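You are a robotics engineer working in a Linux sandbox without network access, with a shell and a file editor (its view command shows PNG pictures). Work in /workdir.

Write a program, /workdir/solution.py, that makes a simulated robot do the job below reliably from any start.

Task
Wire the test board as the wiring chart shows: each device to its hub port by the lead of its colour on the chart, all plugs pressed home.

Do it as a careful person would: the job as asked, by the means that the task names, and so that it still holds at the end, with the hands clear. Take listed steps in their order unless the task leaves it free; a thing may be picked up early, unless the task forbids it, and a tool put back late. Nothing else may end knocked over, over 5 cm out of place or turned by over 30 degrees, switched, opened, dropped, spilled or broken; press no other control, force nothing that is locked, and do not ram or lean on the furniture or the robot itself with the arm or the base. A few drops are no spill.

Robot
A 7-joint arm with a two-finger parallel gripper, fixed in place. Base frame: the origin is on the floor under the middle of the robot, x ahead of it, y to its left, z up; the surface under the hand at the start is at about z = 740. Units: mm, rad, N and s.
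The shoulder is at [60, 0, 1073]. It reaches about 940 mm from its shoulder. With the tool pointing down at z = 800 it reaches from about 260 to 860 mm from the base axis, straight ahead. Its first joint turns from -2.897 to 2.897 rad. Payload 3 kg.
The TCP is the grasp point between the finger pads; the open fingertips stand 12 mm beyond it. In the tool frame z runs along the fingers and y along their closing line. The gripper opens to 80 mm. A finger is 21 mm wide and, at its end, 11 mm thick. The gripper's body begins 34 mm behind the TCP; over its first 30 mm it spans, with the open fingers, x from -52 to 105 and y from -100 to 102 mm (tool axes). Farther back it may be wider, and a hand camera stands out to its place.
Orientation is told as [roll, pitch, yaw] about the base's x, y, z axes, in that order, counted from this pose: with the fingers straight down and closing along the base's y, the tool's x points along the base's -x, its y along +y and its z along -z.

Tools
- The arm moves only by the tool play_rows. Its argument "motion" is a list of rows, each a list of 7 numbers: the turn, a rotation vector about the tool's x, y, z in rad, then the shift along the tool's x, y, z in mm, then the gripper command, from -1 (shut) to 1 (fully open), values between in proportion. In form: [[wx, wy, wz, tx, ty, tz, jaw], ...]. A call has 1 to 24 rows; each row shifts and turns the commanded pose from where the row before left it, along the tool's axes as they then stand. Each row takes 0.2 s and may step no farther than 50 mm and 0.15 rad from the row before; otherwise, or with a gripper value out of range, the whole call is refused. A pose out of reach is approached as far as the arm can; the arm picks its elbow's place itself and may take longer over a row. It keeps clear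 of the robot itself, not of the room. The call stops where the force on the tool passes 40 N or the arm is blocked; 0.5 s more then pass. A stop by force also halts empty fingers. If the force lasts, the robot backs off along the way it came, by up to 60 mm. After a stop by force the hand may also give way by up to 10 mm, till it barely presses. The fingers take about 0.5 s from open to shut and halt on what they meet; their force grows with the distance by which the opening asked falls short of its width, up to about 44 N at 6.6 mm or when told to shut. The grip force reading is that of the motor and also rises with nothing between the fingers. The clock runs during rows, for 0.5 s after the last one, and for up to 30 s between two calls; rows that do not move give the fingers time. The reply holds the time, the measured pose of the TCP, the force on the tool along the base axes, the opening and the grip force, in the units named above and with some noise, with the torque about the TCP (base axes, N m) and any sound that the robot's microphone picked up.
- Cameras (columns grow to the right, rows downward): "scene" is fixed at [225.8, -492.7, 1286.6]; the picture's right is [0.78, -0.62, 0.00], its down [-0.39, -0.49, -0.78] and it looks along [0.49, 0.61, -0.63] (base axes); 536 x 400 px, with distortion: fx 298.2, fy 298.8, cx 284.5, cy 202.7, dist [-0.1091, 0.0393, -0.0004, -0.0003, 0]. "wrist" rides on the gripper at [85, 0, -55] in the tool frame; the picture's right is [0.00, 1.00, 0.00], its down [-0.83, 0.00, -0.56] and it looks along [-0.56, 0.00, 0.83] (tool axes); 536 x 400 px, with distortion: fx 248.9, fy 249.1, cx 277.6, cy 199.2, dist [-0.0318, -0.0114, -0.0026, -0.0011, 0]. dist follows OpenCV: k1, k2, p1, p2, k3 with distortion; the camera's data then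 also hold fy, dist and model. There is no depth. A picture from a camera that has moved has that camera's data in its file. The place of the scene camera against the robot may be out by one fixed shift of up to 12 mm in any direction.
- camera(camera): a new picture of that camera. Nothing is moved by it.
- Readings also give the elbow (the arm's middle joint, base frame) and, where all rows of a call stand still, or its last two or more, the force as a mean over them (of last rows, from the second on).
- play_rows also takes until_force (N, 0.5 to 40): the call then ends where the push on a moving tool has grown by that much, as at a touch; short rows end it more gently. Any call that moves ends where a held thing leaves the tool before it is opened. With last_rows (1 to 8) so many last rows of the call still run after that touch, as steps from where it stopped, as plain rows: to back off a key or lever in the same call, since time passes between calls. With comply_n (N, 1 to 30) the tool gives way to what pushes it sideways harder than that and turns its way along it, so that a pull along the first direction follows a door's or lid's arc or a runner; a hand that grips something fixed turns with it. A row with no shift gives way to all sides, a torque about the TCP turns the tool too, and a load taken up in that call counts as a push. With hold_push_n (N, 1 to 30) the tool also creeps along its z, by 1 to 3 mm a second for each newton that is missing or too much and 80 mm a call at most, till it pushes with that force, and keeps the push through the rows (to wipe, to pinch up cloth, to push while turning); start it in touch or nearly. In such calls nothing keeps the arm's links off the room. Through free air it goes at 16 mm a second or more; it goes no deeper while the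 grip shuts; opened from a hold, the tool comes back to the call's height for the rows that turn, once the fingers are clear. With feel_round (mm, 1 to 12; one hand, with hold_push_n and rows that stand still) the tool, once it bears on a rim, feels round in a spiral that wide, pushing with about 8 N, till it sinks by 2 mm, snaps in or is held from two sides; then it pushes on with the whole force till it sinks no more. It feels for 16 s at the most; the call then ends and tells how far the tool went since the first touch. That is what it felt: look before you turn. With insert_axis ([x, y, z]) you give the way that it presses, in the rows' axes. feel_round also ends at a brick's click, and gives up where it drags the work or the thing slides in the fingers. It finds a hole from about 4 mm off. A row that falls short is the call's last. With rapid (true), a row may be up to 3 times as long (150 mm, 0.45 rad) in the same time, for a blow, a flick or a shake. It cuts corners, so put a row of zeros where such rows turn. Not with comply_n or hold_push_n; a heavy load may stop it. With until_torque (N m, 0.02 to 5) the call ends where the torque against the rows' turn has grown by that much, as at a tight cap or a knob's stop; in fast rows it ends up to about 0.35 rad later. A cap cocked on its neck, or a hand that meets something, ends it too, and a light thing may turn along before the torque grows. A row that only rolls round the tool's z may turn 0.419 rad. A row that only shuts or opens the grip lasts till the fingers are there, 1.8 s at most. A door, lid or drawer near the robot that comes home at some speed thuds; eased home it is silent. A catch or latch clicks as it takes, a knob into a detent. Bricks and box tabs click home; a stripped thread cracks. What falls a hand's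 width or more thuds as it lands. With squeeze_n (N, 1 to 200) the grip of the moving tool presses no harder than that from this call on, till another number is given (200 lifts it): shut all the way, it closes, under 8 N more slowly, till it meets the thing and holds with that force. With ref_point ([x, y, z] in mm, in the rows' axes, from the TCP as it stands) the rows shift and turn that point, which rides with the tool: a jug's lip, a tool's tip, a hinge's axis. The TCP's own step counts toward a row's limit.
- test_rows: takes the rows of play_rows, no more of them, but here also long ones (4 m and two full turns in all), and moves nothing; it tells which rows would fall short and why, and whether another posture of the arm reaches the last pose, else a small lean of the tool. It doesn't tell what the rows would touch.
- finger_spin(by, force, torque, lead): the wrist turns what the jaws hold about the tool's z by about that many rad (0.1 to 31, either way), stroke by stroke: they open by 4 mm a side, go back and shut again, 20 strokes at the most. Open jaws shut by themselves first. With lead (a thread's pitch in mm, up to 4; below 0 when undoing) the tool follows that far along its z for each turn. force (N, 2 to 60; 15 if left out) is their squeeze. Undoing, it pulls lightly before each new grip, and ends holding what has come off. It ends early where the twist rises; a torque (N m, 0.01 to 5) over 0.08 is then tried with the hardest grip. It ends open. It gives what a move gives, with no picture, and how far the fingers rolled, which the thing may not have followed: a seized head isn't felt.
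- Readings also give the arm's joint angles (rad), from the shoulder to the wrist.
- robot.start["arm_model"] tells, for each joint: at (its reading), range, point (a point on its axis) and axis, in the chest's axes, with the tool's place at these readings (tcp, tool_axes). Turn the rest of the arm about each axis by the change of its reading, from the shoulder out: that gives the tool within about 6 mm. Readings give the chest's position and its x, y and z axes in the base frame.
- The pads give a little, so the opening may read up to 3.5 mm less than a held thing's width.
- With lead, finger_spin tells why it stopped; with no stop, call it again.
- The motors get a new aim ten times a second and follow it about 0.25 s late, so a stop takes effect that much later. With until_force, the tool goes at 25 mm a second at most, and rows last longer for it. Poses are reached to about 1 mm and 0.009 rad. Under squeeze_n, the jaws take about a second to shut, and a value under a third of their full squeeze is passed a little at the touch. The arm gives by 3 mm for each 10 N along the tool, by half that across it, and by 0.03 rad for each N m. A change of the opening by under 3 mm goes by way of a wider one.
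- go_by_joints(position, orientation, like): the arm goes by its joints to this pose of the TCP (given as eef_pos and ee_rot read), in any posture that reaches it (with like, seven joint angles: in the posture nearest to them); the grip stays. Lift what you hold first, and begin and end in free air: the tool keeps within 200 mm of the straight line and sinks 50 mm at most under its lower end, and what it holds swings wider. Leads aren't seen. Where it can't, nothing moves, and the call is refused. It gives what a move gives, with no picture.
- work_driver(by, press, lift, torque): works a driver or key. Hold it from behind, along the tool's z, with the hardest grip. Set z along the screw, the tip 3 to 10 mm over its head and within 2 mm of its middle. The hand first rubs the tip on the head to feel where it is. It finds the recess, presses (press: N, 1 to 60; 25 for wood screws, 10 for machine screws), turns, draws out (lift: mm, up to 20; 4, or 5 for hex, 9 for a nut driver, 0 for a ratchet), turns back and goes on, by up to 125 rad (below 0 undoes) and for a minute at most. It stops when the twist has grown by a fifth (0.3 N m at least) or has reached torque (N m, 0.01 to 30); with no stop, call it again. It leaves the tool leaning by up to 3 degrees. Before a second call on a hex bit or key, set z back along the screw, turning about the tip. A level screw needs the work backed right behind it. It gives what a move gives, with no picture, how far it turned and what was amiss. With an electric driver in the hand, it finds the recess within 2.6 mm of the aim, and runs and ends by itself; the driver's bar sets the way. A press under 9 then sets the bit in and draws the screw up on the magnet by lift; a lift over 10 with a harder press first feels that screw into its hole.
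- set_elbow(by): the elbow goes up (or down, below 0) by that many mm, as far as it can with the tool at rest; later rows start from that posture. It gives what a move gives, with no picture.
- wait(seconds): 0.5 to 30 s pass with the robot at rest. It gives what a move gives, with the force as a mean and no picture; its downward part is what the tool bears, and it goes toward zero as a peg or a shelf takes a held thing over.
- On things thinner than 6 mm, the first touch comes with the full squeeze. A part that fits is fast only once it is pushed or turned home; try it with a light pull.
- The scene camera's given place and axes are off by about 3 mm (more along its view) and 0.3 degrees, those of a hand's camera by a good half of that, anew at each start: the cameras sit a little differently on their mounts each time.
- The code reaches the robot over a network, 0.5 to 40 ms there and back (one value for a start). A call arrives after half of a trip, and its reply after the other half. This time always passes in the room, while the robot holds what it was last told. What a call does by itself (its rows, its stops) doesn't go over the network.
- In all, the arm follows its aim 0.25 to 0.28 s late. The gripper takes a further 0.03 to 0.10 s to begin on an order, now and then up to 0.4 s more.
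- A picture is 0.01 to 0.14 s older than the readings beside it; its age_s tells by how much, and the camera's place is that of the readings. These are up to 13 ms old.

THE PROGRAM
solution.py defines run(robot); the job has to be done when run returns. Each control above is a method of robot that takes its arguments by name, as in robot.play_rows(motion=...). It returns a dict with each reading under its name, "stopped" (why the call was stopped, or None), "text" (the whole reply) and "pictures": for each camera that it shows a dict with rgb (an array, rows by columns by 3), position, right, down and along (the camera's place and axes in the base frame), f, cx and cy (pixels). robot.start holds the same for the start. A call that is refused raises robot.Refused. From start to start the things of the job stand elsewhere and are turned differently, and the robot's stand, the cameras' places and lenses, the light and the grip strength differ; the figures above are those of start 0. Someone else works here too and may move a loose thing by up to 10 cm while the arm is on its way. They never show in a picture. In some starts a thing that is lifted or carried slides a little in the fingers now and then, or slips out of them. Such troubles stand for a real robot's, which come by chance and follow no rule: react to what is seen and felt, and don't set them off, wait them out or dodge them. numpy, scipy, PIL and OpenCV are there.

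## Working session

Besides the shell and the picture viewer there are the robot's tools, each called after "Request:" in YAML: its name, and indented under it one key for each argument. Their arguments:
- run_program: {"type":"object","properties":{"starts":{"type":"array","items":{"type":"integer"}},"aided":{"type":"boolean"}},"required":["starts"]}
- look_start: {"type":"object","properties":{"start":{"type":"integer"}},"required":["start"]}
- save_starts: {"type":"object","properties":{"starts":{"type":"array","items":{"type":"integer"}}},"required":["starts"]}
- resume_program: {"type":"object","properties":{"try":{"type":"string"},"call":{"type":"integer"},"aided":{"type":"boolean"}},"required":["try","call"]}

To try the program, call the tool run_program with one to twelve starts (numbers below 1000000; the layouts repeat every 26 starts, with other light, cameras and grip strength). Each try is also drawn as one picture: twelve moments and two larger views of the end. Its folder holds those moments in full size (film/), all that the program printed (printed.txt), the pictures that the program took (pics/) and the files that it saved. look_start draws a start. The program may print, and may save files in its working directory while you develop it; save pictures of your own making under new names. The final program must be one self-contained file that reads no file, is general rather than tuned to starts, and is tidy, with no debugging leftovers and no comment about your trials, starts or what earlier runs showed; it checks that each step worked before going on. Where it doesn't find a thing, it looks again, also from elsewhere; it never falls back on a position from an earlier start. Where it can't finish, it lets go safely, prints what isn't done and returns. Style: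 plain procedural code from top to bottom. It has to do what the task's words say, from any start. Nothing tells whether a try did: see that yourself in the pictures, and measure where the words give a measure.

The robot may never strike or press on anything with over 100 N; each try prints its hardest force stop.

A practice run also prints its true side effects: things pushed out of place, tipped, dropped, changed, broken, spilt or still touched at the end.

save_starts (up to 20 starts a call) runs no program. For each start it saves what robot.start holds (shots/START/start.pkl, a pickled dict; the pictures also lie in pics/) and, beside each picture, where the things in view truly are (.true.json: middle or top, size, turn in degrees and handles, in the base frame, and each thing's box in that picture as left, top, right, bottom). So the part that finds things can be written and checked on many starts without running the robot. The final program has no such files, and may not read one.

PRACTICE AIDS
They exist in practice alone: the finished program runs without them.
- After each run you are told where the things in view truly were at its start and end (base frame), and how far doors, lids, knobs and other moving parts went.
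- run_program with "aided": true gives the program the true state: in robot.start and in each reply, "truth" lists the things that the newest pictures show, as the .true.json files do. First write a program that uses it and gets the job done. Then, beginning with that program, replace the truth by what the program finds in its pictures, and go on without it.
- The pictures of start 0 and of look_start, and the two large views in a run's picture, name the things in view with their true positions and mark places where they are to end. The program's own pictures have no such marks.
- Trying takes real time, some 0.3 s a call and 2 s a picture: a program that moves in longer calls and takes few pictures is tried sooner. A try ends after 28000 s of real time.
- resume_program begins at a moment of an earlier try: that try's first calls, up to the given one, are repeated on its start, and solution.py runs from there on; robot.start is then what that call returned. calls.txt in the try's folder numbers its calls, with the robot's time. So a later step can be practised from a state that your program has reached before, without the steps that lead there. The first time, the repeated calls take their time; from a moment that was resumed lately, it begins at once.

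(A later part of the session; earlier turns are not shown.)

Request:
run_program:
  starts: [26,27,29,31,32,33,36,37,40,41,43,44]
  aided: true

```text
start 26: the program ran to its end; ended at 953 s after 661 calls; force stops 0; side effects: none; picture: runs/031_start26/film.png
truly, at the start (base frame, mm): red lead middle [497.0, 428.0, 751.0]; red plug middle [456.0, 622.0, 784.0], turned 17.0 degrees; red plug middle [581.0, 246.0, 747.0], turned 34.0 degrees; yellow lead middle [442.0, 553.0, 743.0]; yellow plug middle [293.0, 692.0, 747.0], turned 48.0 degrees; yellow plug middle [589.0, 411.0, 747.0], turned 46.0 degrees; white lead middle [353.0, 432.0, 743.0]; white plug middle [217.0, 584.0, 747.0], turned 42.0 degrees; white plug middle [488.0, 279.0, 747.0], turned 42.0 degrees; blue lead middle [446.0, 469.0, 745.0]; blue plug middle [299.0, 610.0, 747.0], turned 45.0 degrees; blue plug middle [588.0, 323.0, 747.0], turned 38.0 degrees
truly, at the end (base frame, mm): red lead middle [422.0, 643.0, 807.0]; red plug middle [343.0, 737.0, 793.0], turned 108.0 degrees; red plug middle [486.0, 603.0, 792.0], turned 69.0 degrees; yellow lead middle [459.0, 656.0, 890.0]; yellow plug middle [399.0, 682.0, 792.0], turned 69.0 degrees; yellow plug middle [519.0, 571.0, 793.0], turned -67.0 degrees; white lead middle [527.0, 578.0, 885.0]; white plug middle [453.0, 635.0, 793.0], turned 68.0 degrees; white plug middle [597.0, 483.0, 793.0], turned -111.0 degrees; blue lead middle [583.0, 457.0, 800.0]; blue plug middle [653.0, 427.0, 792.0], turned -108.0 degrees; blue plug middle [551.0, 538.0, 792.0], turned 66.0 degrees; suction cup middle [187.0, 768.0, 753.0], turned 45.0 degrees; buffer sleeve middle [106.0, 707.0, 752.0], turned 45.0 degrees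; suction cup middle [142.0, 812.0, 753.0], turned 45.0 degrees; buffer sleeve middle [64.0, 750.0, 752.0], turned 45.0 degrees
The board is wired.

start 27: the program ran to its end; ended at 699 s after 501 calls; force stops 0; side effects: none; picture: runs/031_start27/film.png
truly, at the start (base frame, mm): red lead middle [369.0, 364.0, 743.0]; red plug middle [225.0, 507.0, 747.0], turned 45.0 degrees; red plug middle [514.0, 220.0, 747.0], turned 45.0 degrees; yellow lead middle [410.0, 520.0, 743.0]; yellow plug middle [268.0, 667.0, 747.0], turned 44.0 degrees; yellow plug middle [551.0, 373.0, 747.0], turned 44.0 degrees; white lead middle [296.0, 401.0, 743.0]; white plug middle [144.0, 537.0, 747.0], turned 48.0 degrees; white plug middle [447.0, 265.0, 747.0], turned 48.0 degrees; blue lead middle [422.0, 430.0, 743.0]; blue plug middle [277.0, 573.0, 747.0], turned 45.0 degrees; blue plug middle [566.0, 287.0, 747.0], turned 45.0 degrees
truly, at the end (base frame, mm): red lead middle [389.0, 647.0, 891.0]; red plug middle [307.0, 703.0, 792.0], turned -20.0 degrees; red plug middle [451.0, 568.0, 792.0], turned -113.0 degrees; yellow lead middle [429.0, 600.0, 895.0]; yellow plug middle [363.0, 646.0, 792.0], turned 156.0 degrees; yellow plug middle [483.0, 535.0, 792.0], turned 158.0 degrees; white lead middle [497.0, 542.0, 887.0]; white plug middle [418.0, 600.0, 792.0], turned 113.0 degrees; white plug middle [562.0, 448.0, 792.0], turned -113.0 degrees; blue lead middle [574.0, 470.0, 894.0]; blue plug middle [515.0, 503.0, 792.0], turned 111.0 degrees; blue plug middle [618.0, 392.0, 792.0], turned -112.0 degrees; suction cup middle [151.0, 733.0, 753.0], turned 45.0 degrees; buffer sleeve middle [71.0, 672.0, 752.0], turned 45.0 degrees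; suction cup middle [107.0, 777.0, 753.0], turned 45.0 degrees; buffer sleeve middle [28.0, 714.0, 752.0], turned 45.0 degrees
The board is wired.

start 29: the program ran to its end; ended at 952 s after 650 calls; force stops 0; side effects: none; picture: runs/031_start29/film.png
truly, at the start (base frame, mm): red lead middle [347.0, 492.0, 743.0]; red plug middle [203.0, 637.0, 747.0], turned 45.0 degrees; red plug middle [492.0, 348.0, 747.0], turned 45.0 degrees; yellow lead middle [445.0, 503.0, 743.0]; yellow plug middle [300.0, 647.0, 747.0], turned 45.0 degrees; yellow plug middle [588.0, 358.0, 747.0], turned 45.0 degrees; white lead middle [292.0, 445.0, 743.0]; white plug middle [152.0, 593.0, 747.0], turned 43.0 degrees; white plug middle [432.0, 297.0, 747.0], turned 43.0 degrees; blue lead middle [312.0, 580.0, 743.0]; blue plug middle [176.0, 732.0, 747.0], turned 42.0 degrees; blue plug middle [449.0, 429.0, 747.0], turned 42.0 degrees
truly, at the end (base frame, mm): red lead middle [385.0, 717.0, 892.0]; red plug middle [307.0, 773.0, 792.0], turned 113.0 degrees; red plug middle [450.0, 639.0, 792.0], turned -113.0 degrees; yellow lead middle [429.0, 684.0, 891.0]; yellow plug middle [364.0, 717.0, 792.0], turned 112.0 degrees; yellow plug middle [483.0, 606.0, 792.0], turned -157.0 degrees; white lead middle [468.0, 614.0, 809.0]; white plug middle [418.0, 671.0, 792.0], turned -157.0 degrees; white plug middle [561.0, 519.0, 792.0], turned 67.0 degrees; blue lead middle [579.0, 540.0, 895.0]; blue plug middle [517.0, 574.0, 793.0], turned 68.0 degrees; blue plug middle [618.0, 463.0, 792.0], turned -112.0 degrees; suction cup middle [151.0, 803.0, 753.0], turned 45.0 degrees; buffer sleeve middle [71.0, 742.0, 752.0], turned 45.0 degrees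; suction cup middle [107.0, 848.0, 753.0], turned 45.0 degrees; buffer sleeve middle [28.0, 785.0, 752.0], turned 45.0 degrees
The board is wired.

start 31: the program ran to its end; ended at 703 s after 485 calls; force stops 1, the hardest at 40 N; side effects: none; picture: runs/031_start31/film.png
truly, at the start (base frame, mm): red lead middle [499.0, 392.0, 743.0]; red plug middle [342.0, 522.0, 747.0], turned 50.0 degrees; red plug middle [655.0, 262.0, 747.0], turned 50.0 degrees; yellow lead middle [557.0, 434.0, 743.0]; yellow plug middle [406.0, 571.0, 747.0], turned 48.0 degrees; yellow plug middle [708.0, 297.0, 747.0], turned 48.0 degrees; white lead middle [474.0, 335.0, 743.0]; white plug middle [309.0, 454.0, 747.0], turned 54.0 degrees; white plug middle [640.0, 216.0, 747.0], turned 54.0 degrees; blue lead middle [428.0, 481.0, 743.0]; blue plug middle [273.0, 613.0, 747.0], turned 49.0 degrees; blue plug middle [583.0, 348.0, 747.0], turned 49.0 degrees; buffer sleeve middle [142.0, 672.0, 752.0], turned 45.0 degrees
truly, at the end (base frame, mm): red lead middle [460.0, 645.0, 892.0]; red plug middle [377.0, 702.0, 793.0], turned 69.0 degrees; red plug middle [521.0, 568.0, 792.0], turned -114.0 degrees; yellow lead middle [524.0, 602.0, 883.0]; yellow plug middle [434.0, 646.0, 792.0], turned -71.0 degrees; yellow plug middle [554.0, 535.0, 792.0], turned -110.0 degrees; white lead middle [579.0, 544.0, 883.0]; white plug middle [489.0, 600.0, 792.0], turned 112.0 degrees; white plug middle [632.0, 448.0, 792.0], turned -112.0 degrees; blue lead middle [633.0, 486.0, 881.0]; blue plug middle [586.0, 503.0, 792.0], turned 67.0 degrees; blue plug middle [689.0, 392.0, 792.0], turned -21.0 degrees; suction cup middle [222.0, 733.0, 753.0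], turned 45.0 degrees; buffer sleeve middle [142.0, 672.0, 752.0], turned 45.0 degrees; suction cup middle [178.0, 777.0, 753.0], turned 45.0 degrees; buffer sleeve middle [99.0, 714.0, 752.0], turned 45.0 degrees
The board is wired.

start 32: the program ran to its end; ended at 766 s after 532 calls; force stops 0; side effects: none; picture: runs/031_start32/film.png
truly, at the start (base frame, mm): red lead middle [534.0, 505.0, 743.0]; red plug middle [363.0, 612.0, 747.0], turned 70.0 degrees; red plug middle [679.0, 364.0, 747.0], turned 43.0 degrees; yellow lead middle [460.0, 613.0, 743.0]; yellow plug middle [311.0, 752.0, 747.0], turned 45.0 degrees; yellow plug middle [599.0, 466.0, 747.0], turned 34.0 degrees; white lead middle [455.0, 408.0, 743.0]; white plug middle [311.0, 552.0, 747.0], turned 45.0 degrees; white plug middle [599.0, 264.0, 747.0], turned 45.0 degrees; blue lead middle [436.0, 511.0, 743.0]; blue plug middle [292.0, 655.0, 747.0], turned 45.0 degrees; blue plug middle [580.0, 367.0, 747.0], turned 45.0 degrees
truly, at the end (base frame, mm): red lead middle [475.0, 721.0, 882.0]; red plug middle [377.0, 773.0, 792.0], turned -23.0 degrees; red plug middle [521.0, 638.0, 792.0], turned -112.0 degrees; yellow lead middle [503.0, 676.0, 893.0]; yellow plug middle [434.0, 717.0, 792.0], turned -158.0 degrees; yellow plug middle [554.0, 606.0, 792.0], turned 159.0 degrees; white lead middle [570.0, 615.0, 886.0]; white plug middle [488.0, 671.0, 792.0], turned 112.0 degrees; white plug middle [632.0, 519.0, 792.0], turned -112.0 degrees; blue lead middle [646.0, 546.0, 891.0]; blue plug middle [586.0, 573.0, 792.0], turned 110.0 degrees; blue plug middle [689.0, 463.0, 792.0], turned -112.0 degrees; suction cup middle [222.0, 803.0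, 753.0], turned 45.0 degrees; buffer sleeve middle [141.0, 742.0, 752.0], turned 45.0 degrees; suction cup middle [177.0, 848.0, 753.0], turned 45.0 degrees; buffer sleeve middle [99.0, 785.0, 752.0], turned 45.0 degrees
The board is wired.

start 33: the program ran to its end; ended at 805 s after 586 calls; force stops 0; side effects: none; picture: runs/031_start33/film.png
truly, at the start (base frame, mm): red lead middle [399.0, 438.0, 747.0]; red plug middle [218.0, 453.0, 747.0], turned 112.0 degrees; red plug middle [537.0, 305.0, 747.0], turned -144.0 degrees; yellow lead middle [320.0, 614.0, 743.0]; yellow plug middle [178.0, 760.0, 747.0], turned 44.0 degrees; yellow plug middle [461.0, 467.0, 747.0], turned 44.0 degrees; white lead middle [310.0, 434.0, 743.0]; white plug middle [145.0, 554.0, 747.0], turned 54.0 degrees; white plug middle [475.0, 314.0, 747.0], turned 54.0 degrees; blue lead middle [261.0, 543.0, 743.0]; blue plug middle [110.0, 680.0, 747.0], turned 48.0 degrees; blue plug middle [411.0, 406.0, 747.0], turned 48.0 degrees
truly, at the end (base frame, mm): red lead middle [331.0, 678.0, 816.0]; red plug middle [237.0, 773.0, 792.0], turned -112.0 degrees; red plug middle [380.0, 638.0, 792.0], turned 110.0 degrees; yellow lead middle [358.0, 674.0, 894.0]; yellow plug middle [293.0, 717.0, 792.0], turned -156.0 degrees; yellow plug middle [413.0, 606.0, 792.0], turned 158.0 degrees; white lead middle [428.0, 586.0, 883.0]; white plug middle [347.0, 671.0, 792.0], turned 113.0 degrees; white plug middle [491.0, 519.0, 792.0], turned -113.0 degrees; blue lead middle [496.0, 533.0, 895.0]; blue plug middle [445.0, 573.0, 792.0], turned 156.0 degrees; blue plug middle [547.0, 462.0, 792.0], turned 157.0 degrees
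Not done: no plug is known to sit home in port 1

start 36: the program ran to its end; ended at 954 s after 711 calls; force stops 0; side effects: none; picture: runs/031_start36/film.png
truly, at the start (base frame, mm): red lead middle [609.0, 408.0, 743.0]; red plug middle [424.0, 492.0, 747.0], turned 71.0 degrees; red plug middle [787.0, 308.0, 747.0], turned 59.0 degrees; yellow lead middle [577.0, 427.0, 744.0]; yellow plug middle [458.0, 589.0, 747.0], turned 45.0 degrees; yellow plug middle [711.0, 279.0, 747.0], turned 55.0 degrees; white lead middle [393.0, 463.0, 743.0]; white plug middle [274.0, 627.0, 747.0], turned 36.0 degrees; white plug middle [513.0, 297.0, 747.0], turned 36.0 degrees; blue lead middle [521.0, 421.0, 743.0]; blue plug middle [380.0, 568.0, 747.0], turned 45.0 degrees; blue plug middle [662.0, 274.0, 747.0], turned 44.0 degrees
truly, at the end (base frame, mm): red lead middle [548.0, 617.0, 832.0]; red plug middle [448.0, 703.0, 792.0], turned 157.0 degrees; red plug middle [592.0, 568.0, 792.0], turned 112.0 degrees; yellow lead middle [563.0, 559.0, 802.0]; yellow plug middle [505.0, 646.0, 792.0], turned -158.0 degrees; yellow plug middle [624.0, 535.0, 792.0], turned -113.0 degrees; white lead middle [639.0, 545.0, 885.0]; white plug middle [559.0, 600.0, 792.0], turned 113.0 degrees; white plug middle [703.0, 448.0, 792.0], turned -112.0 degrees; blue lead middle [722.0, 453.0, 897.0]; blue plug middle [657.0, 503.0, 792.0], turned 67.0 degrees; blue plug middle [759.0, 391.0, 792.0], turned -155.0 degrees; suction cup middle [293.0, 733.0, 753.0], turned 45.0 degrees; buffer sleeve middle [212.0, 672.0, 752.0], turned 45.0 degrees; suction cup middle [248.0, 777.0, 753.0], turned 45.0 degrees; buffer sleeve middle [170.0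, 714.0, 752.0], turned 45.0 degrees
The board is wired.

start 37: the program ran to its end; ended at 947 s after 679 calls; force stops 0; side effects: none; picture: runs/031_start37/film.png
truly, at the start (base frame, mm): red lead middle [546.0, 396.0, 743.0]; red plug middle [398.0, 536.0, 747.0], turned 47.0 degrees; red plug middle [694.0, 256.0, 747.0], turned 47.0 degrees; yellow lead middle [567.0, 497.0, 743.0]; yellow plug middle [421.0, 639.0, 747.0], turned 46.0 degrees; yellow plug middle [713.0, 354.0, 747.0], turned 46.0 degrees; white lead middle [402.0, 400.0, 743.0]; white plug middle [260.0, 547.0, 747.0], turned 44.0 degrees; white plug middle [543.0, 254.0, 747.0], turned 44.0 degrees; blue lead middle [429.0, 529.0, 743.0]; blue plug middle [277.0, 665.0, 747.0], turned 48.0 degrees; blue plug middle [581.0, 394.0, 747.0], turned 48.0 degrees
truly, at the end (base frame, mm): red lead middle [532.0, 651.0, 890.0]; red plug middle [448.0, 703.0, 792.0], turned 66.0 degrees; red plug middle [592.0, 568.0, 792.0], turned -112.0 degrees; yellow lead middle [562.0, 593.0, 895.0]; yellow plug middle [505.0, 646.0, 792.0], turned 158.0 degrees; yellow plug middle [625.0, 536.0, 792.0], turned -158.0 degrees; white lead middle [637.0, 542.0, 887.0]; white plug middle [559.0, 600.0, 792.0], turned 112.0 degrees; white plug middle [703.0, 448.0, 792.0], turned -112.0 degrees; blue lead middle [662.0, 466.0, 849.0]; blue plug middle [657.0, 503.0, 792.0], turned 68.0 degrees; blue plug middle [759.0, 392.0, 792.0], turned -67.0 degrees; suction cup middle [293.0, 733.0, 753.0], turned 45.0 degrees; buffer sleeve middle [212.0, 672.0, 752.0], turned 45.0 degrees; suction cup middle [248.0, 777.0, 753.0], turned 45.0 degrees; buffer sleeve middle [170.0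, 714.0, 752.0], turned 45.0 degrees
The board is wired.

start 40: the program ran to its end; ended at 664 s after 490 calls; force stops 0; side effects: none; picture: runs/031_start40/film.png
truly, at the start (base frame, mm): red lead middle [480.0, 438.0, 743.0]; red plug middle [334.0, 579.0, 747.0], turned 46.0 degrees; red plug middle [627.0, 296.0, 747.0], turned 46.0 degrees; yellow lead middle [527.0, 533.0, 743.0]; yellow plug middle [387.0, 682.0, 747.0], turned 43.0 degrees; yellow plug middle [666.0, 384.0, 747.0], turned 43.0 degrees; white lead middle [333.0, 543.0, 743.0]; white plug middle [212.0, 707.0, 747.0], turned 36.0 degrees; white plug middle [454.0, 379.0, 747.0], turned 36.0 degrees; blue lead middle [439.0, 526.0, 743.0]; blue plug middle [304.0, 678.0, 747.0], turned 41.0 degrees; blue plug middle [574.0, 373.0, 747.0], turned 41.0 degrees; buffer sleeve middle [142.0, 742.0, 752.0], turned 45.0 degrees; buffer sleeve middle [99.0, 785.0, 752.0], turned 45.0 degrees
truly, at the end (base frame, mm): red lead middle [457.0, 716.0, 892.0]; red plug middle [378.0, 773.0, 792.0], turned 113.0 degrees; red plug middle [521.0, 638.0, 792.0], turned -111.0 degrees; yellow lead middle [496.0, 685.0, 891.0]; yellow plug middle [434.0, 716.0, 793.0], turned 109.0 degrees; yellow plug middle [554.0, 606.0, 792.0], turned -112.0 degrees; white lead middle [571.0, 616.0, 885.0]; white plug middle [489.0, 671.0, 792.0], turned 112.0 degrees; white plug middle [632.0, 519.0, 792.0], turned -113.0 degrees; blue lead middle [647.0, 546.0, 891.0]; blue plug middle [586.0, 573.0, 792.0], turned 113.0 degrees; blue plug middle [689.0, 462.0, 792.0], turned -112.0 degrees; suction cup middle [222.0, 803.0, 753.0], turned 45.0 degrees; buffer sleeve middle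 [142.0, 742.0, 752.0], turned 45.0 degrees; suction cup middle [178.0, 848.0, 753.0], turned 45.0 degrees; buffer sleeve middle [99.0, 785.0, 752.0], turned 45.0 degrees
The board is wired.

start 41: the program ran to its end; ended at 908 s after 647 calls; force stops 0; side effects: none; picture: runs/031_start41/film.png
truly, at the start (base frame, mm): red lead middle [370.0, 497.0, 743.0]; red plug middle [216.0, 631.0, 747.0], turned 48.0 degrees; red plug middle [530.0, 371.0, 747.0], turned 50.0 degrees; yellow lead middle [502.0, 547.0, 743.0]; yellow plug middle [351.0, 684.0, 747.0], turned 48.0 degrees; yellow plug middle [653.0, 410.0, 747.0], turned 48.0 degrees; white lead middle [503.0, 423.0, 743.0]; white plug middle [341.0, 547.0, 747.0], turned 51.0 degrees; white plug middle [669.0, 306.0, 747.0], turned 56.0 degrees; blue lead middle [551.0, 466.0, 743.0]; blue plug middle [395.0, 597.0, 747.0], turned 50.0 degrees; blue plug middle [707.0, 335.0, 747.0], turned 50.0 degrees
truly, at the end (base frame, mm): red lead middle [491.0, 688.0, 891.0]; red plug middle [413.0, 738.0, 792.0], turned 113.0 degrees; red plug middle [557.0, 603.0, 792.0], turned -112.0 degrees; yellow lead middle [534.0, 642.0, 894.0]; yellow plug middle [470.0, 681.0, 792.0], turned 112.0 degrees; yellow plug middle [589.0, 570.0, 792.0], turned -110.0 degrees; white lead middle [617.0, 528.0, 825.0]; white plug middle [525.0, 635.0, 792.0], turned -20.0 degrees; white plug middle [669.0, 484.0, 793.0], turned -26.0 degrees; blue lead middle [684.0, 509.0, 892.0]; blue plug middle [622.0, 539.0, 792.0], turned 112.0 degrees; blue plug middle [724.0, 427.0, 792.0], turned -111.0 degrees; suction cup middle [258.0, 768.0, 753.0], turned 45.0 degrees; buffer sleeve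 middle [177.0, 707.0, 752.0], turned 45.0 degrees; suction cup middle [213.0, 812.0, 753.0], turned 45.0 degrees; buffer sleeve middle [135.0, 750.0, 752.0], turned 45.0 degrees
Not done: no plug is known to sit home in VALVE

start 43: the program ran to its end; ended at 810 s after 591 calls; force stops 0; side effects: none; picture: runs/031_start43/film.png
truly, at the start (base frame, mm): red lead middle [532.0, 369.0, 743.0]; red plug middle [403.0, 527.0, 747.0], turned 39.0 degrees; red plug middle [661.0, 211.0, 747.0], turned 39.0 degrees; yellow lead middle [483.0, 497.0, 743.0]; yellow plug middle [350.0, 651.0, 747.0], turned 42.0 degrees; yellow plug middle [635.0, 365.0, 748.0], turned 55.0 degrees; white lead middle [387.0, 450.0, 743.0]; white plug middle [284.0, 626.0, 747.0], turned 30.0 degrees; white plug middle [490.0, 274.0, 747.0], turned 30.0 degrees; blue lead middle [537.0, 383.0, 746.0]; blue plug middle [374.0, 323.0, 747.0], turned 137.0 degrees; blue plug middle [695.0, 293.0, 747.0], turned 43.0 degrees
truly, at the end (base frame, mm): red lead middle [509.0, 582.0, 844.0]; red plug middle [414.0, 668.0, 792.0], turned -112.0 degrees; red plug middle [556.0, 532.0, 792.0], turned -114.0 degrees; yellow lead middle [572.0, 544.0, 828.0]; yellow plug middle [470.0, 611.0, 792.0], turned -158.0 degrees; yellow plug middle [589.0, 499.0, 793.0], turned 67.0 degrees; white lead middle [573.0, 504.0, 816.0]; white plug middle [524.0, 565.0, 792.0], turned 67.0 degrees; white plug middle [668.0, 413.0, 792.0], turned -113.0 degrees; blue lead middle [710.0, 423.0, 880.0]; blue plug middle [622.0, 467.0, 792.0], turned 70.0 degrees; blue plug middle [724.0, 356.0, 792.0], turned 112.0 degrees; wiring chart middle [813.0, 592.0, 873.0],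 turned -62.0 degrees
The board is wired.

start 44: the program ran to its end; ended at 842 s after 576 calls; force stops 0; side effects: none; picture: runs/031_start44/film.png
truly, at the start (base frame, mm): red lead middle [585.0, 417.0, 743.0]; red plug middle [406.0, 513.0, 747.0], turned 65.0 degrees; red plug middle [762.0, 314.0, 747.0], turned 60.0 degrees; yellow lead middle [526.0, 526.0, 743.0]; yellow plug middle [375.0, 662.0, 747.0], turned 48.0 degrees; yellow plug middle [678.0, 389.0, 747.0], turned 48.0 degrees; white lead middle [375.0, 474.0, 743.0]; white plug middle [228.0, 616.0, 747.0], turned 46.0 degrees; white plug middle [521.0, 332.0, 747.0], turned 46.0 degrees; blue lead middle [501.0, 445.0, 743.0]; blue plug middle [357.0, 589.0, 747.0], turned 45.0 degrees; blue plug middle [646.0, 302.0, 747.0], turned 45.0 degrees; buffer sleeve middle [177.0, 707.0, 752.0], turned 45.0 degrees; buffer sleeve middle [134.0, 750.0, 752.0], turned 45.0 degrees; buffer sleeve middle [92.0, 792.0, 752.0], turned 45.0 degrees; suction cup middle [257.0, 768.0, 753.0], turned 45.0 degrees
truly, at the end (base frame, mm): red lead middle [513.0, 687.0, 880.0]; red plug middle [413.0, 738.0, 792.0], turned 21.0 degrees; red plug middle [557.0, 603.0, 792.0], turned -114.0 degrees; yellow lead middle [549.0, 630.0, 893.0]; yellow plug middle [470.0, 682.0, 792.0], turned 160.0 degrees; yellow plug middle [590.0, 571.0, 792.0], turned 113.0 degrees; white lead middle [603.0, 578.0, 887.0]; white plug middle [524.0, 636.0, 792.0], turned 112.0 degrees; white plug middle [667.0, 484.0, 792.0], turned -113.0 degrees; blue lead middle [690.0, 516.0, 887.0]; blue plug middle [622.0, 538.0, 792.0], turned 112.0 degrees; blue plug middle [725.0, 427.0, 792.0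], turned -112.0 degrees; suction cup middle [257.0, 768.0, 753.0], turned 45.0 degrees; buffer sleeve middle [177.0, 707.0, 752.0], turned 45.0 degrees; suction cup middle [213.0, 812.0, 753.0], turned 45.0 degrees; buffer sleeve middle [134.0, 750.0, 752.0], turned 45.0 degrees
The board is wired.
```

```bash
cd /workdir && ls && wc -l src/*.py && cat mk.sh && cat hook.py && cat lg.sh brief.sh
```

```text
base.py
brief.sh
cam.py
dbg.py
dev.py
e1.py
e2.py
e3.py
e4.py
e5.py
e6.py
e7.py
e8.py
ed.py
hook.py
kin.py
lg.sh
mk.sh
montage.py
p_board.py
pics
probe.py
probe_anew.py
probe_edge.py
res.py
runs
sh.py
shots
show.py
showtag.py
solution.py
src
src_014
src_019
src_024
start0
t_acc.py
t_board.py
t_board2.py
t_board3.py
t_col.py
t_cross.py
t_hand.py
t_held.py
t_held2.py
t_held3.py
t_lay.py
t_plan.py
t_plug.py
t_press.py
t_seat.py
t_seat2.py
t_seat3.py
t_seat4.py
t_tags.py
t_touch.py
t_views.py
t_white.py
v
   47 src/a_head.py
   89 src/b_geom.py
  141 src/c_motion.py
  161 src/d_board.py
  174 src/e_plug.py
   33 src/f_hand.py
  236 src/g_plan.py
  375 src/h_job.py
 1256 total
cat src/*.py hook.py > solution.py; python3 -c "import ast;ast.parse(open('solution.py').read())"


# ======== development hooks
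import pickle, time
LOG=[]; _look=look; _move=move
def say(*a):
    open('log.txt','a').write(' '.join(np.array2string(x,precision=1,suppress_small=True,separator=',').replace(' ','') if isinstance(x,np.ndarray) else f'{x:.2f}' if isinstance(x,(float,np.floating)) else str([round(float(y),2) for y in x]) if isinstance(x,tuple) else str(x) for x in a)+'\n')
class Spy:
    def __init__(s,r): s.r=r; s.start=r.start; s.Refused=r.Refused; s.n=0; s.truth=None; s.clock=0
    def __getattr__(s,k):
        f=getattr(s.r,k)
        def g(**kw):
            r=f(**kw); s.n+=1
            if k=='camera': s.truth=r.get('truth'); s.pic=r['pictures'][kw['camera']]
            s.clock=r.get('clock',s.clock); s.q=r.get('joint angles',s.__dict__.get('q'))
            ex=[l for l in r['text'].split('\n') if l.startswith(('heard','stopped','the tool went')) or 'short' in l]
            if (ex or r['stopped']) and k!='test_rows': say('   #',s.n,k,ex or r['stopped'],r.get('ft_force'),r.get('joint angles') if r['stopped'] and 'sank' not in r['text'] else '')
            if k=='test_rows': open('tests.txt','a').write(f'#{s.n} {r["text"]}\n')
            return r
        return g
def look(robot):
    import sys
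    v=_look(robot); f=sys._getframe(1); tag=f.f_code.co_name
    if tag=='look_from': tag=f.f_back.f_code.co_name; tag=f.f_back.f_back.f_code.co_name if tag.startswith('<') else tag
    v['i']=len(LOG)
    LOG.append(dict(tag=f'{tag} #{robot.n}',cam='wrist',pic=robot.pic,p=state['tcp'],R=state['tool'],truth=robot.truth,opening=state['opening'],state={k:(x.copy() if hasattr(x,'copy') else x) for k,x in state.items() if k!='dbg'}))
    with open('log.pk','ab') as fh: pickle.dump(LOG[-1],fh)
    return v
def truth_of(plug):
    c=[p for p in ROBOT.truth or [] if p['name']==plug['colour']+' plug']
    if not c: return ''
    p=min(c,key=lambda p:np.linalg.norm(plug['middle']-p['centre'])); return 'err'+str((plug['middle']-p['centre']).round(1).tolist())+f" tilt{p['tilt']}"
def truth_held():
    c=[p for p in ROBOT.truth or [] if 'plug' in p['name'] and np.linalg.norm(state['tcp']-p['centre'])<25]
    if not c: return ''
    return 'true'+str((state['tool'].T@(c[0]['centre']-state['tcp'])).round(1).tolist())+f" tilt{c[0]['tilt']} lean{tool_angles(state['tcp'],state['tool'])[1]:.0f}"
_run=run
def run(robot):
    global ROBOT
    ROBOT=Spy(robot); _run(ROBOT)
def rounds(robot,wiring,n):
    for _ in range(n):
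        views = [look_from(robot, *place) for place in in_turn(SURVEY_VIEWS)]
        board = map_board(state["seated"]); plugs = loose_plugs(views, board, wiring); maps = map_table(views, board, plugs)
        plug, grip = choose(robot, maps, plugs, wiring)
        if plug is not None: work_on(robot, views, maps, plugs, plug, grip, wiring)
sed 's/np.True_/T/g;s/np.False_/F/g;s/np.float64//g' runs/$1/log.txt | sed "s/'stopped in row \([0-9]*\): it sank.*/sank \1/; s/the tool went since the first touch/went/; s/the force on the tool changed by as much as was asked; the commanded pose now lies on the row's line, as far along as the tool got/TOUCH/; s/; the commanded pose is now the measured one//"
for d in runs/$1; do echo "== $d"; sh lg.sh ${d#runs/} | grep -vE "^  (plug|close|gripped|held|pressed True|SEATED|inspect|lay|drag)|^SURVEY|heard: snap', sank|out of reach|row [34]: TOUCH" | awk '/^   off/{n++; if(n>3) next} {print}' | sed 's/ 32 6.70//; s/,7.4\]/]/; s/\.\([],]\)/\1/g; s/\(\.[0-9]\)\([],]\)/\2/g; s/play_rows //; s/TAKE //; s/ -> / /' | cut -c1-110 | head -${2:-70}; done
```

```bash
cd /workdir && cat src/a_head.py src/b_geom.py src/c_motion.py
```

```text
"""Wire the test board as its chart shows, guided by the wrist camera and by touch."""
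import itertools

import cv2
import numpy as np
from scipy.optimize import least_squares
from scipy.spatial.transform import Rotation

UP = np.array([0.0, 0.0, 1.0])
FINGERS_DOWN = np.diag([-1.0, 1.0, -1.0])
SHOULDER = np.array([60.0, 0.0, 1073.0])
CAMERA = np.array([85.0, 0.0, -55.0])

# The board's frame: u to the right, v to the back, h up from the table; mm.
BOX_TOP = 36.5
DEVICES = ("STOP", "GATE", "VALVE", "LAMP")
SOCKETS = {"STOP": (-220, -6), "GATE": (-140, -6), "port 1": (-69, 0), "port 2": (-23, 0),
           "port 3": (23, 0), "port 4": (69, 0), "VALVE": (140, -6), "LAMP": (220, -6)}
COLOURS = ("red", "yellow", "blue", "white")

# A plug, along its axis from its middle.
PLUG_RADIUS = 7.4
PLUG_TIP = 26.0
SEATED = 52.0           # height of its middle when it sits home
HOME = 1.0              # by how much it may be seen higher

GRIP_PITCH = 48.0       # of the plug against the tool's x, for plugging in
LEAD_SPAN = 400.0       # from plug to plug of a loose lead
TETHER_SPAN = 280.0     # from a seated plug to the other one on the table
TOW_SPAN = 530.0        # from a plug that is to be towed off the board to where the other one is drawn
# Ways of the plug's tip to a hole: straight down, then ways that push a cable off it to the front or to the back.
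SWEEPS = (((0, 0, 3),), ((0, 11, 14), (0, 11, 2.5), (0, -30, 2.5), (0, 0, 3)),
          ((0, -30, 14), (0, -30, 2.5), (0, 11, 2.5), (0, 0, 3)))
CHART_ROWS = (205, 149, 93, 37)
LINE_TINTS = ((0.7, -0.1), (0.12, -0.4), (-0.35, 0.35), (0, 0))   # log of red and of blue over green, for COLOURS

TABLE_HEIGHT = 740.0
TRAVEL_HEIGHT = 200.0
CARRY_HEIGHT = 95.0
# Camera places in the board's frame: u, v, h, the tool's lean and its turn.
BOARD_VIEWS = ((120, -120, 250, 20, 80), (-120, -120, 250, 20, -80), (-90, -130, 130, -36), (90, -130, 130, -36))
SOCKET_VIEWS = tuple((u, -185, 95, -38) for u in (-180, -55, 55, 180))
SURVEY_VIEWS = ((-130, -185, 350, 15), (0, -215, 380, 12), (130, -185, 350, 15))
SEARCH_VIEWS = ((-300, -200, 320, 8), (-170, -300, 300, 12), (-110, -130, 300, 0), (10, -310, 300, 12),
                (110, -130, 300, 0), (170, -300, 300, 12), (300, -200, 320, 8))

state = {}


# ---------------------------------------------------------------- geometry

def unit(v):
    return v / np.maximum(np.linalg.norm(v, axis=-1, keepdims=True), 1e-9)


def heading(degrees, pitch=0.0):
    a, b = np.broadcast_arrays(np.radians(degrees), np.radians(pitch))
    return np.stack([np.cos(a) * np.cos(b), np.sin(a) * np.cos(b), np.sin(b)], -1)


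def azimuth(v):
    return np.degrees(np.arctan2(v[..., 1], v[..., 0]))


def angle(a, b):
    return np.degrees(np.arccos(np.clip(np.sum(unit(a) * unit(b), -1), -1, 1)))


def tool_axes(yaw, lean, roll=0.0):
    """The tool's axes as columns; a positive lean raises the camera's side."""
    return Rotation.from_euler("ZYX", np.stack(np.broadcast_arrays(yaw, lean, roll), -1), degrees=True).as_matrix() @ FINGERS_DOWN


def board_axes(yaw):
    return np.array([heading(yaw - 90), heading(yaw), UP])


def from_board(*uvh):
    return state["origin"] + np.stack(np.broadcast_arrays(*uvh), -1) @ board_axes(state["yaw"])


def to_board(points):
    return (points - state["origin"]) @ board_axes(state["yaw"]).T


def project(view, points):
    x, y, depth = np.tensordot(view["axes"], points - view["position"], (1, -1))
    depth = np.maximum(depth, 1e-3)
    x, y = x / depth, y / depth
    k1, k2, p1, p2, k3 = view["dist"]
    r2 = np.minimum(x * x + y * y, 3.0)
    radial = 1 + r2 * (k1 + r2 * (k2 + r2 * k3))
    column = view["f"] * (x * radial + 2 * p1 * x * y + p2 * (r2 + 2 * x * x)) + view["cx"]
    row = view["fy"] * (y * radial + p1 * (r2 + 2 * y * y) + 2 * p2 * x * y) + view["cy"]
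    return np.stack([column, row], -1)


def sight_line(view, pixel):
    lens = np.array([[view["f"], 0, view["cx"]], [0, view["fy"], view["cy"]], [0, 0, 1]])
    flat = cv2.undistortPoints(np.array([[pixel]], float), lens, np.array(view["dist"], float))
    return unit(np.append(flat, 1.0) @ view["axes"])


def sample(image, pixels, outside=0):
    """The image's values at a two-dimensional array of pixel positions."""
    return cv2.remap(image, pixels.astype(np.float32), None, cv2.INTER_LINEAR,
                     borderMode=cv2.BORDER_CONSTANT, borderValue=outside)


def grid(across, down):
    return np.meshgrid(np.arange(*across, dtype=float), np.arange(*down, dtype=float))


def correlate(image, template, noise=8.0):
    """Normalised correlation that stays low on blank ground."""
    template = ((template - template.mean()) / template.std()).astype(np.float32)
    h, w = template.shape
    image = image - image.mean()
    mean, square = (cv2.boxFilter(a, -1, (w, h), anchor=(0, 0))[:1 - h, :1 - w] for a in (image, image * image))
    spread = np.sqrt(np.maximum(square - mean * mean, 0) + noise ** 2)
    return cv2.matchTemplate(image, template / template.size, cv2.TM_CCORR) / spread


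def climb(score, start, spread, rounds=7, batch=160):
    """Random search for the best score near start; the spread shrinks to that of the best trials."""
    random = np.random.default_rng(0)
    best, factor = np.array(start, float), np.diag(spread)
    middle = best
    for _ in range(rounds):
        trials = np.vstack([best, middle, middle + random.standard_normal((batch, len(best))) @ factor])
        scores = score(trials)
        top = trials[np.argsort(-scores)[:batch // 8]]
        best, middle = top[0], top.mean(0)
        scatter = 0.75 * np.cov(top.T) + 0.25 * factor.T @ factor
        factor = np.linalg.cholesky(scatter + 1e-9 * np.eye(len(best))).T
    return best, scores.max()


# ---------------------------------------------------------------- moving and looking

def note(reply):
    state["tcp"] = np.array(reply["eef_pos"], float)
    state["tool"] = Rotation.from_euler("xyz", reply["ee_rot"]).as_matrix() @ FINGERS_DOWN
    state["opening"] = reply["opening"]
    state["joints"] = reply["joint angles"]
    state["force"] = np.linalg.norm(reply["ft_force"])
    state["doubt"] |= "pop" in reply["text"]
    return reply


def tool_angles(position, tool):
    """Yaw, lean and roll; the yaw is counted through the range that the last joint covers."""
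    yaw, lean, roll = Rotation.from_matrix(tool @ FINGERS_DOWN).as_euler("ZYX", degrees=True)
    gap = azimuth(position - SHOULDER) - 135
    return np.array([(yaw - gap) % 360 + gap, lean, roll])


def rows_through(poses, step, turn):
    rows, position, tool = [], state["tcp"], state["tool"]
    for goal, goal_tool in poses:
        start, first, last = position, tool_angles(position, tool), tool_angles(goal, goal_tool)
        count = int(max(np.linalg.norm(goal - start) / step, np.radians(np.linalg.norm(last - first)) / turn)) + 1
        for share in np.arange(1, count + 1) / count:
            ahead, turned = start + share * (goal - start), tool_axes(*(first + share * (last - first)))
            spin = Rotation.from_matrix(tool.T @ turned).as_rotvec()
            rows.append(np.r_[spin, tool.T @ (ahead - position), state["jaw"]].tolist())
            position, tool = ahead, turned
    return rows


def arrived(position, tool):
    return np.linalg.norm(state["tcp"] - position) < 6 and abs(state["tool"] - tool).max() < 0.05


def move(robot, poses, step=45.0, **options):
    """Moves through the poses; tells whether it got to the last one."""
    for way in (poses, poses[-1:]):
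        rows = rows_through(way, step, 0.13)
        for i in range(0, len(rows), 24):
            if note(robot.play_rows(motion=rows[i:i + 24], **options))["stopped"]:
                return False
        if arrived(*poses[-1]):
            return True
        if state["force"] > 10:
            return False
        say("   off", robot.n, state["tcp"] - poses[-1][0], abs(state["tool"] - poses[-1][1]).max(), robot.q)
    return False


def settle(robot, position, tool):
    """Takes out what a move left of its error, unless the hand bears on something; tells whether it is there."""
    for _ in range(3):
        if np.linalg.norm(state["tcp"] - position) > 0.6 and state["force"] < 5:
            note(robot.play_rows(motion=rows_through([(position, tool)], 10, 0.13)))
    return arrived(position, tool)


def set_jaws(robot, opening):
    state["jaw"] = opening / 40 - 1
    note(robot.play_rows(motion=[[0, 0, 0, 0, 0, 0, state["jaw"]]] * 3))


def at_height(position, height):
    return np.array([position[0], position[1], state["origin"][2] + height])


def overhang(tcps, tools, sockets):
    """For each hand pose, how far the palm reaches back in among the cables that rise from these sockets."""
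    corners = np.array(list(itertools.product((-41, 33), (-101, -50, 0, 50, 101), (-35, -90))))
    u, v, _ = np.moveaxis(to_board(tcps[:, None] + corners @ tools.transpose(0, 2, 1)), 2, 0)
    places = [SOCKETS[socket][0] for socket in sockets]
    among = (u > min(places, default=np.inf) - 60) & (u < max(places, default=0) + 60)
    return (among * np.maximum(v + 45, 0)).max(1)


def way_up(height):
    """Out from under the cables, then up to that height."""
    start, tool = state["tcp"], state["tool"]
    _, v, h = to_board(start)
    if v < -45 and h < TRAVEL_HEIGHT - 30:
        start = start - overhang(start[None], tool[None], state["seated"]) * heading(state["yaw"])
    return [(start, tool), (at_height(start, max(height, h)), tool)]


def route(position, tool, height):
    """Up to that height, the turn well before the board, across, and down to the pose."""
    poses = [(state["tcp"], state["tool"]), *way_up(height)]
    above = at_height(position, max(height, to_board(position)[2]))
    turning = abs(tool - state["tool"]).max() > 0.4
    leave, arrive = (p - turning * max(to_board(p)[1] + 150, 0) * heading(state["yaw"]) for p in (poses[-1][0], above))
    poses += [(leave, state["tool"]), (arrive, tool), (above, tool), (position, tool)]
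    return [poses[i] for i in range(1, 7) if i == 4 or np.linalg.norm(poses[i][0] - poses[i - 1][0]) > 1]


def reachable(robot, poses):
    return robot.test_rows(motion=rows_through(poses, 250.0, 0.6))["text"].startswith("every row is in reach")


def unwind(robot):
    """Takes the arm by its joints to a plain posture before the board, as leaning back can wind the wrist up."""
    u, v, _ = to_board(state["tcp"])
    move(robot, route(from_board(u, min(v, -160), TRAVEL_HEIGHT + 20), state["tool"], TRAVEL_HEIGHT))
    position, yaw = from_board(np.clip(u, -130, 130), -160, 300), np.radians(state["yaw"])
    bearing = np.radians(azimuth(position - SHOULDER))
    try:
        note(robot.go_by_joints(position=position.tolist(), orientation=[0, 0, yaw],
                                like=[bearing, 0.1, 0, 2.0, 0, 1.0, bearing - yaw]))
    except robot.Refused as refusal:
        print("The wrist could not be unwound:", refusal)


def look(robot):
    """A wrist picture taken at rest, with the camera's corrected place."""
    note(robot.wait(seconds=0.5))
    view = dict(robot.camera(camera="wrist")["pictures"]["wrist"], tcp=state["tcp"], tool=state["tool"])
    view["position"] = np.array(view["position"], float)
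    view["axes"] = np.array([view["right"], view["down"], view["along"]], float)
    view["grey"] = view["rgb"].astype(np.float32).mean(2)
    column, row = grid((view["grey"].shape[1],), (view["grey"].shape[0],))
    between_fingers = (abs(column - view["cx"]) < 1.15 * state["opening"] - 4) & (row < view["cy"] + 175)
    view["open"] = ((row < view["cy"] + 62) | between_fingers).astype(np.float32)
    return corrected(view, state["camera error"])


def look_from(robot, u, v, h, lean, turn=0, height=TRAVEL_HEIGHT):
    """A picture with the camera at that place in the board's frame."""
    tool = tool_axes(state["yaw"] + turn, lean)
    position = from_board(u, v, h) - tool @ CAMERA
    if abs(state["joints"][4]) > 2.2 or (lean > 0 and state["joints"][5] < 0.6):
        unwind(robot)
    move(robot, route(position, tool, height))
    return look(robot)


def in_turn(places):
    """The camera places, beginning on the side where the hand is."""
    return sorted(places, reverse=bool(to_board(state["tcp"])[0] > 0))
```

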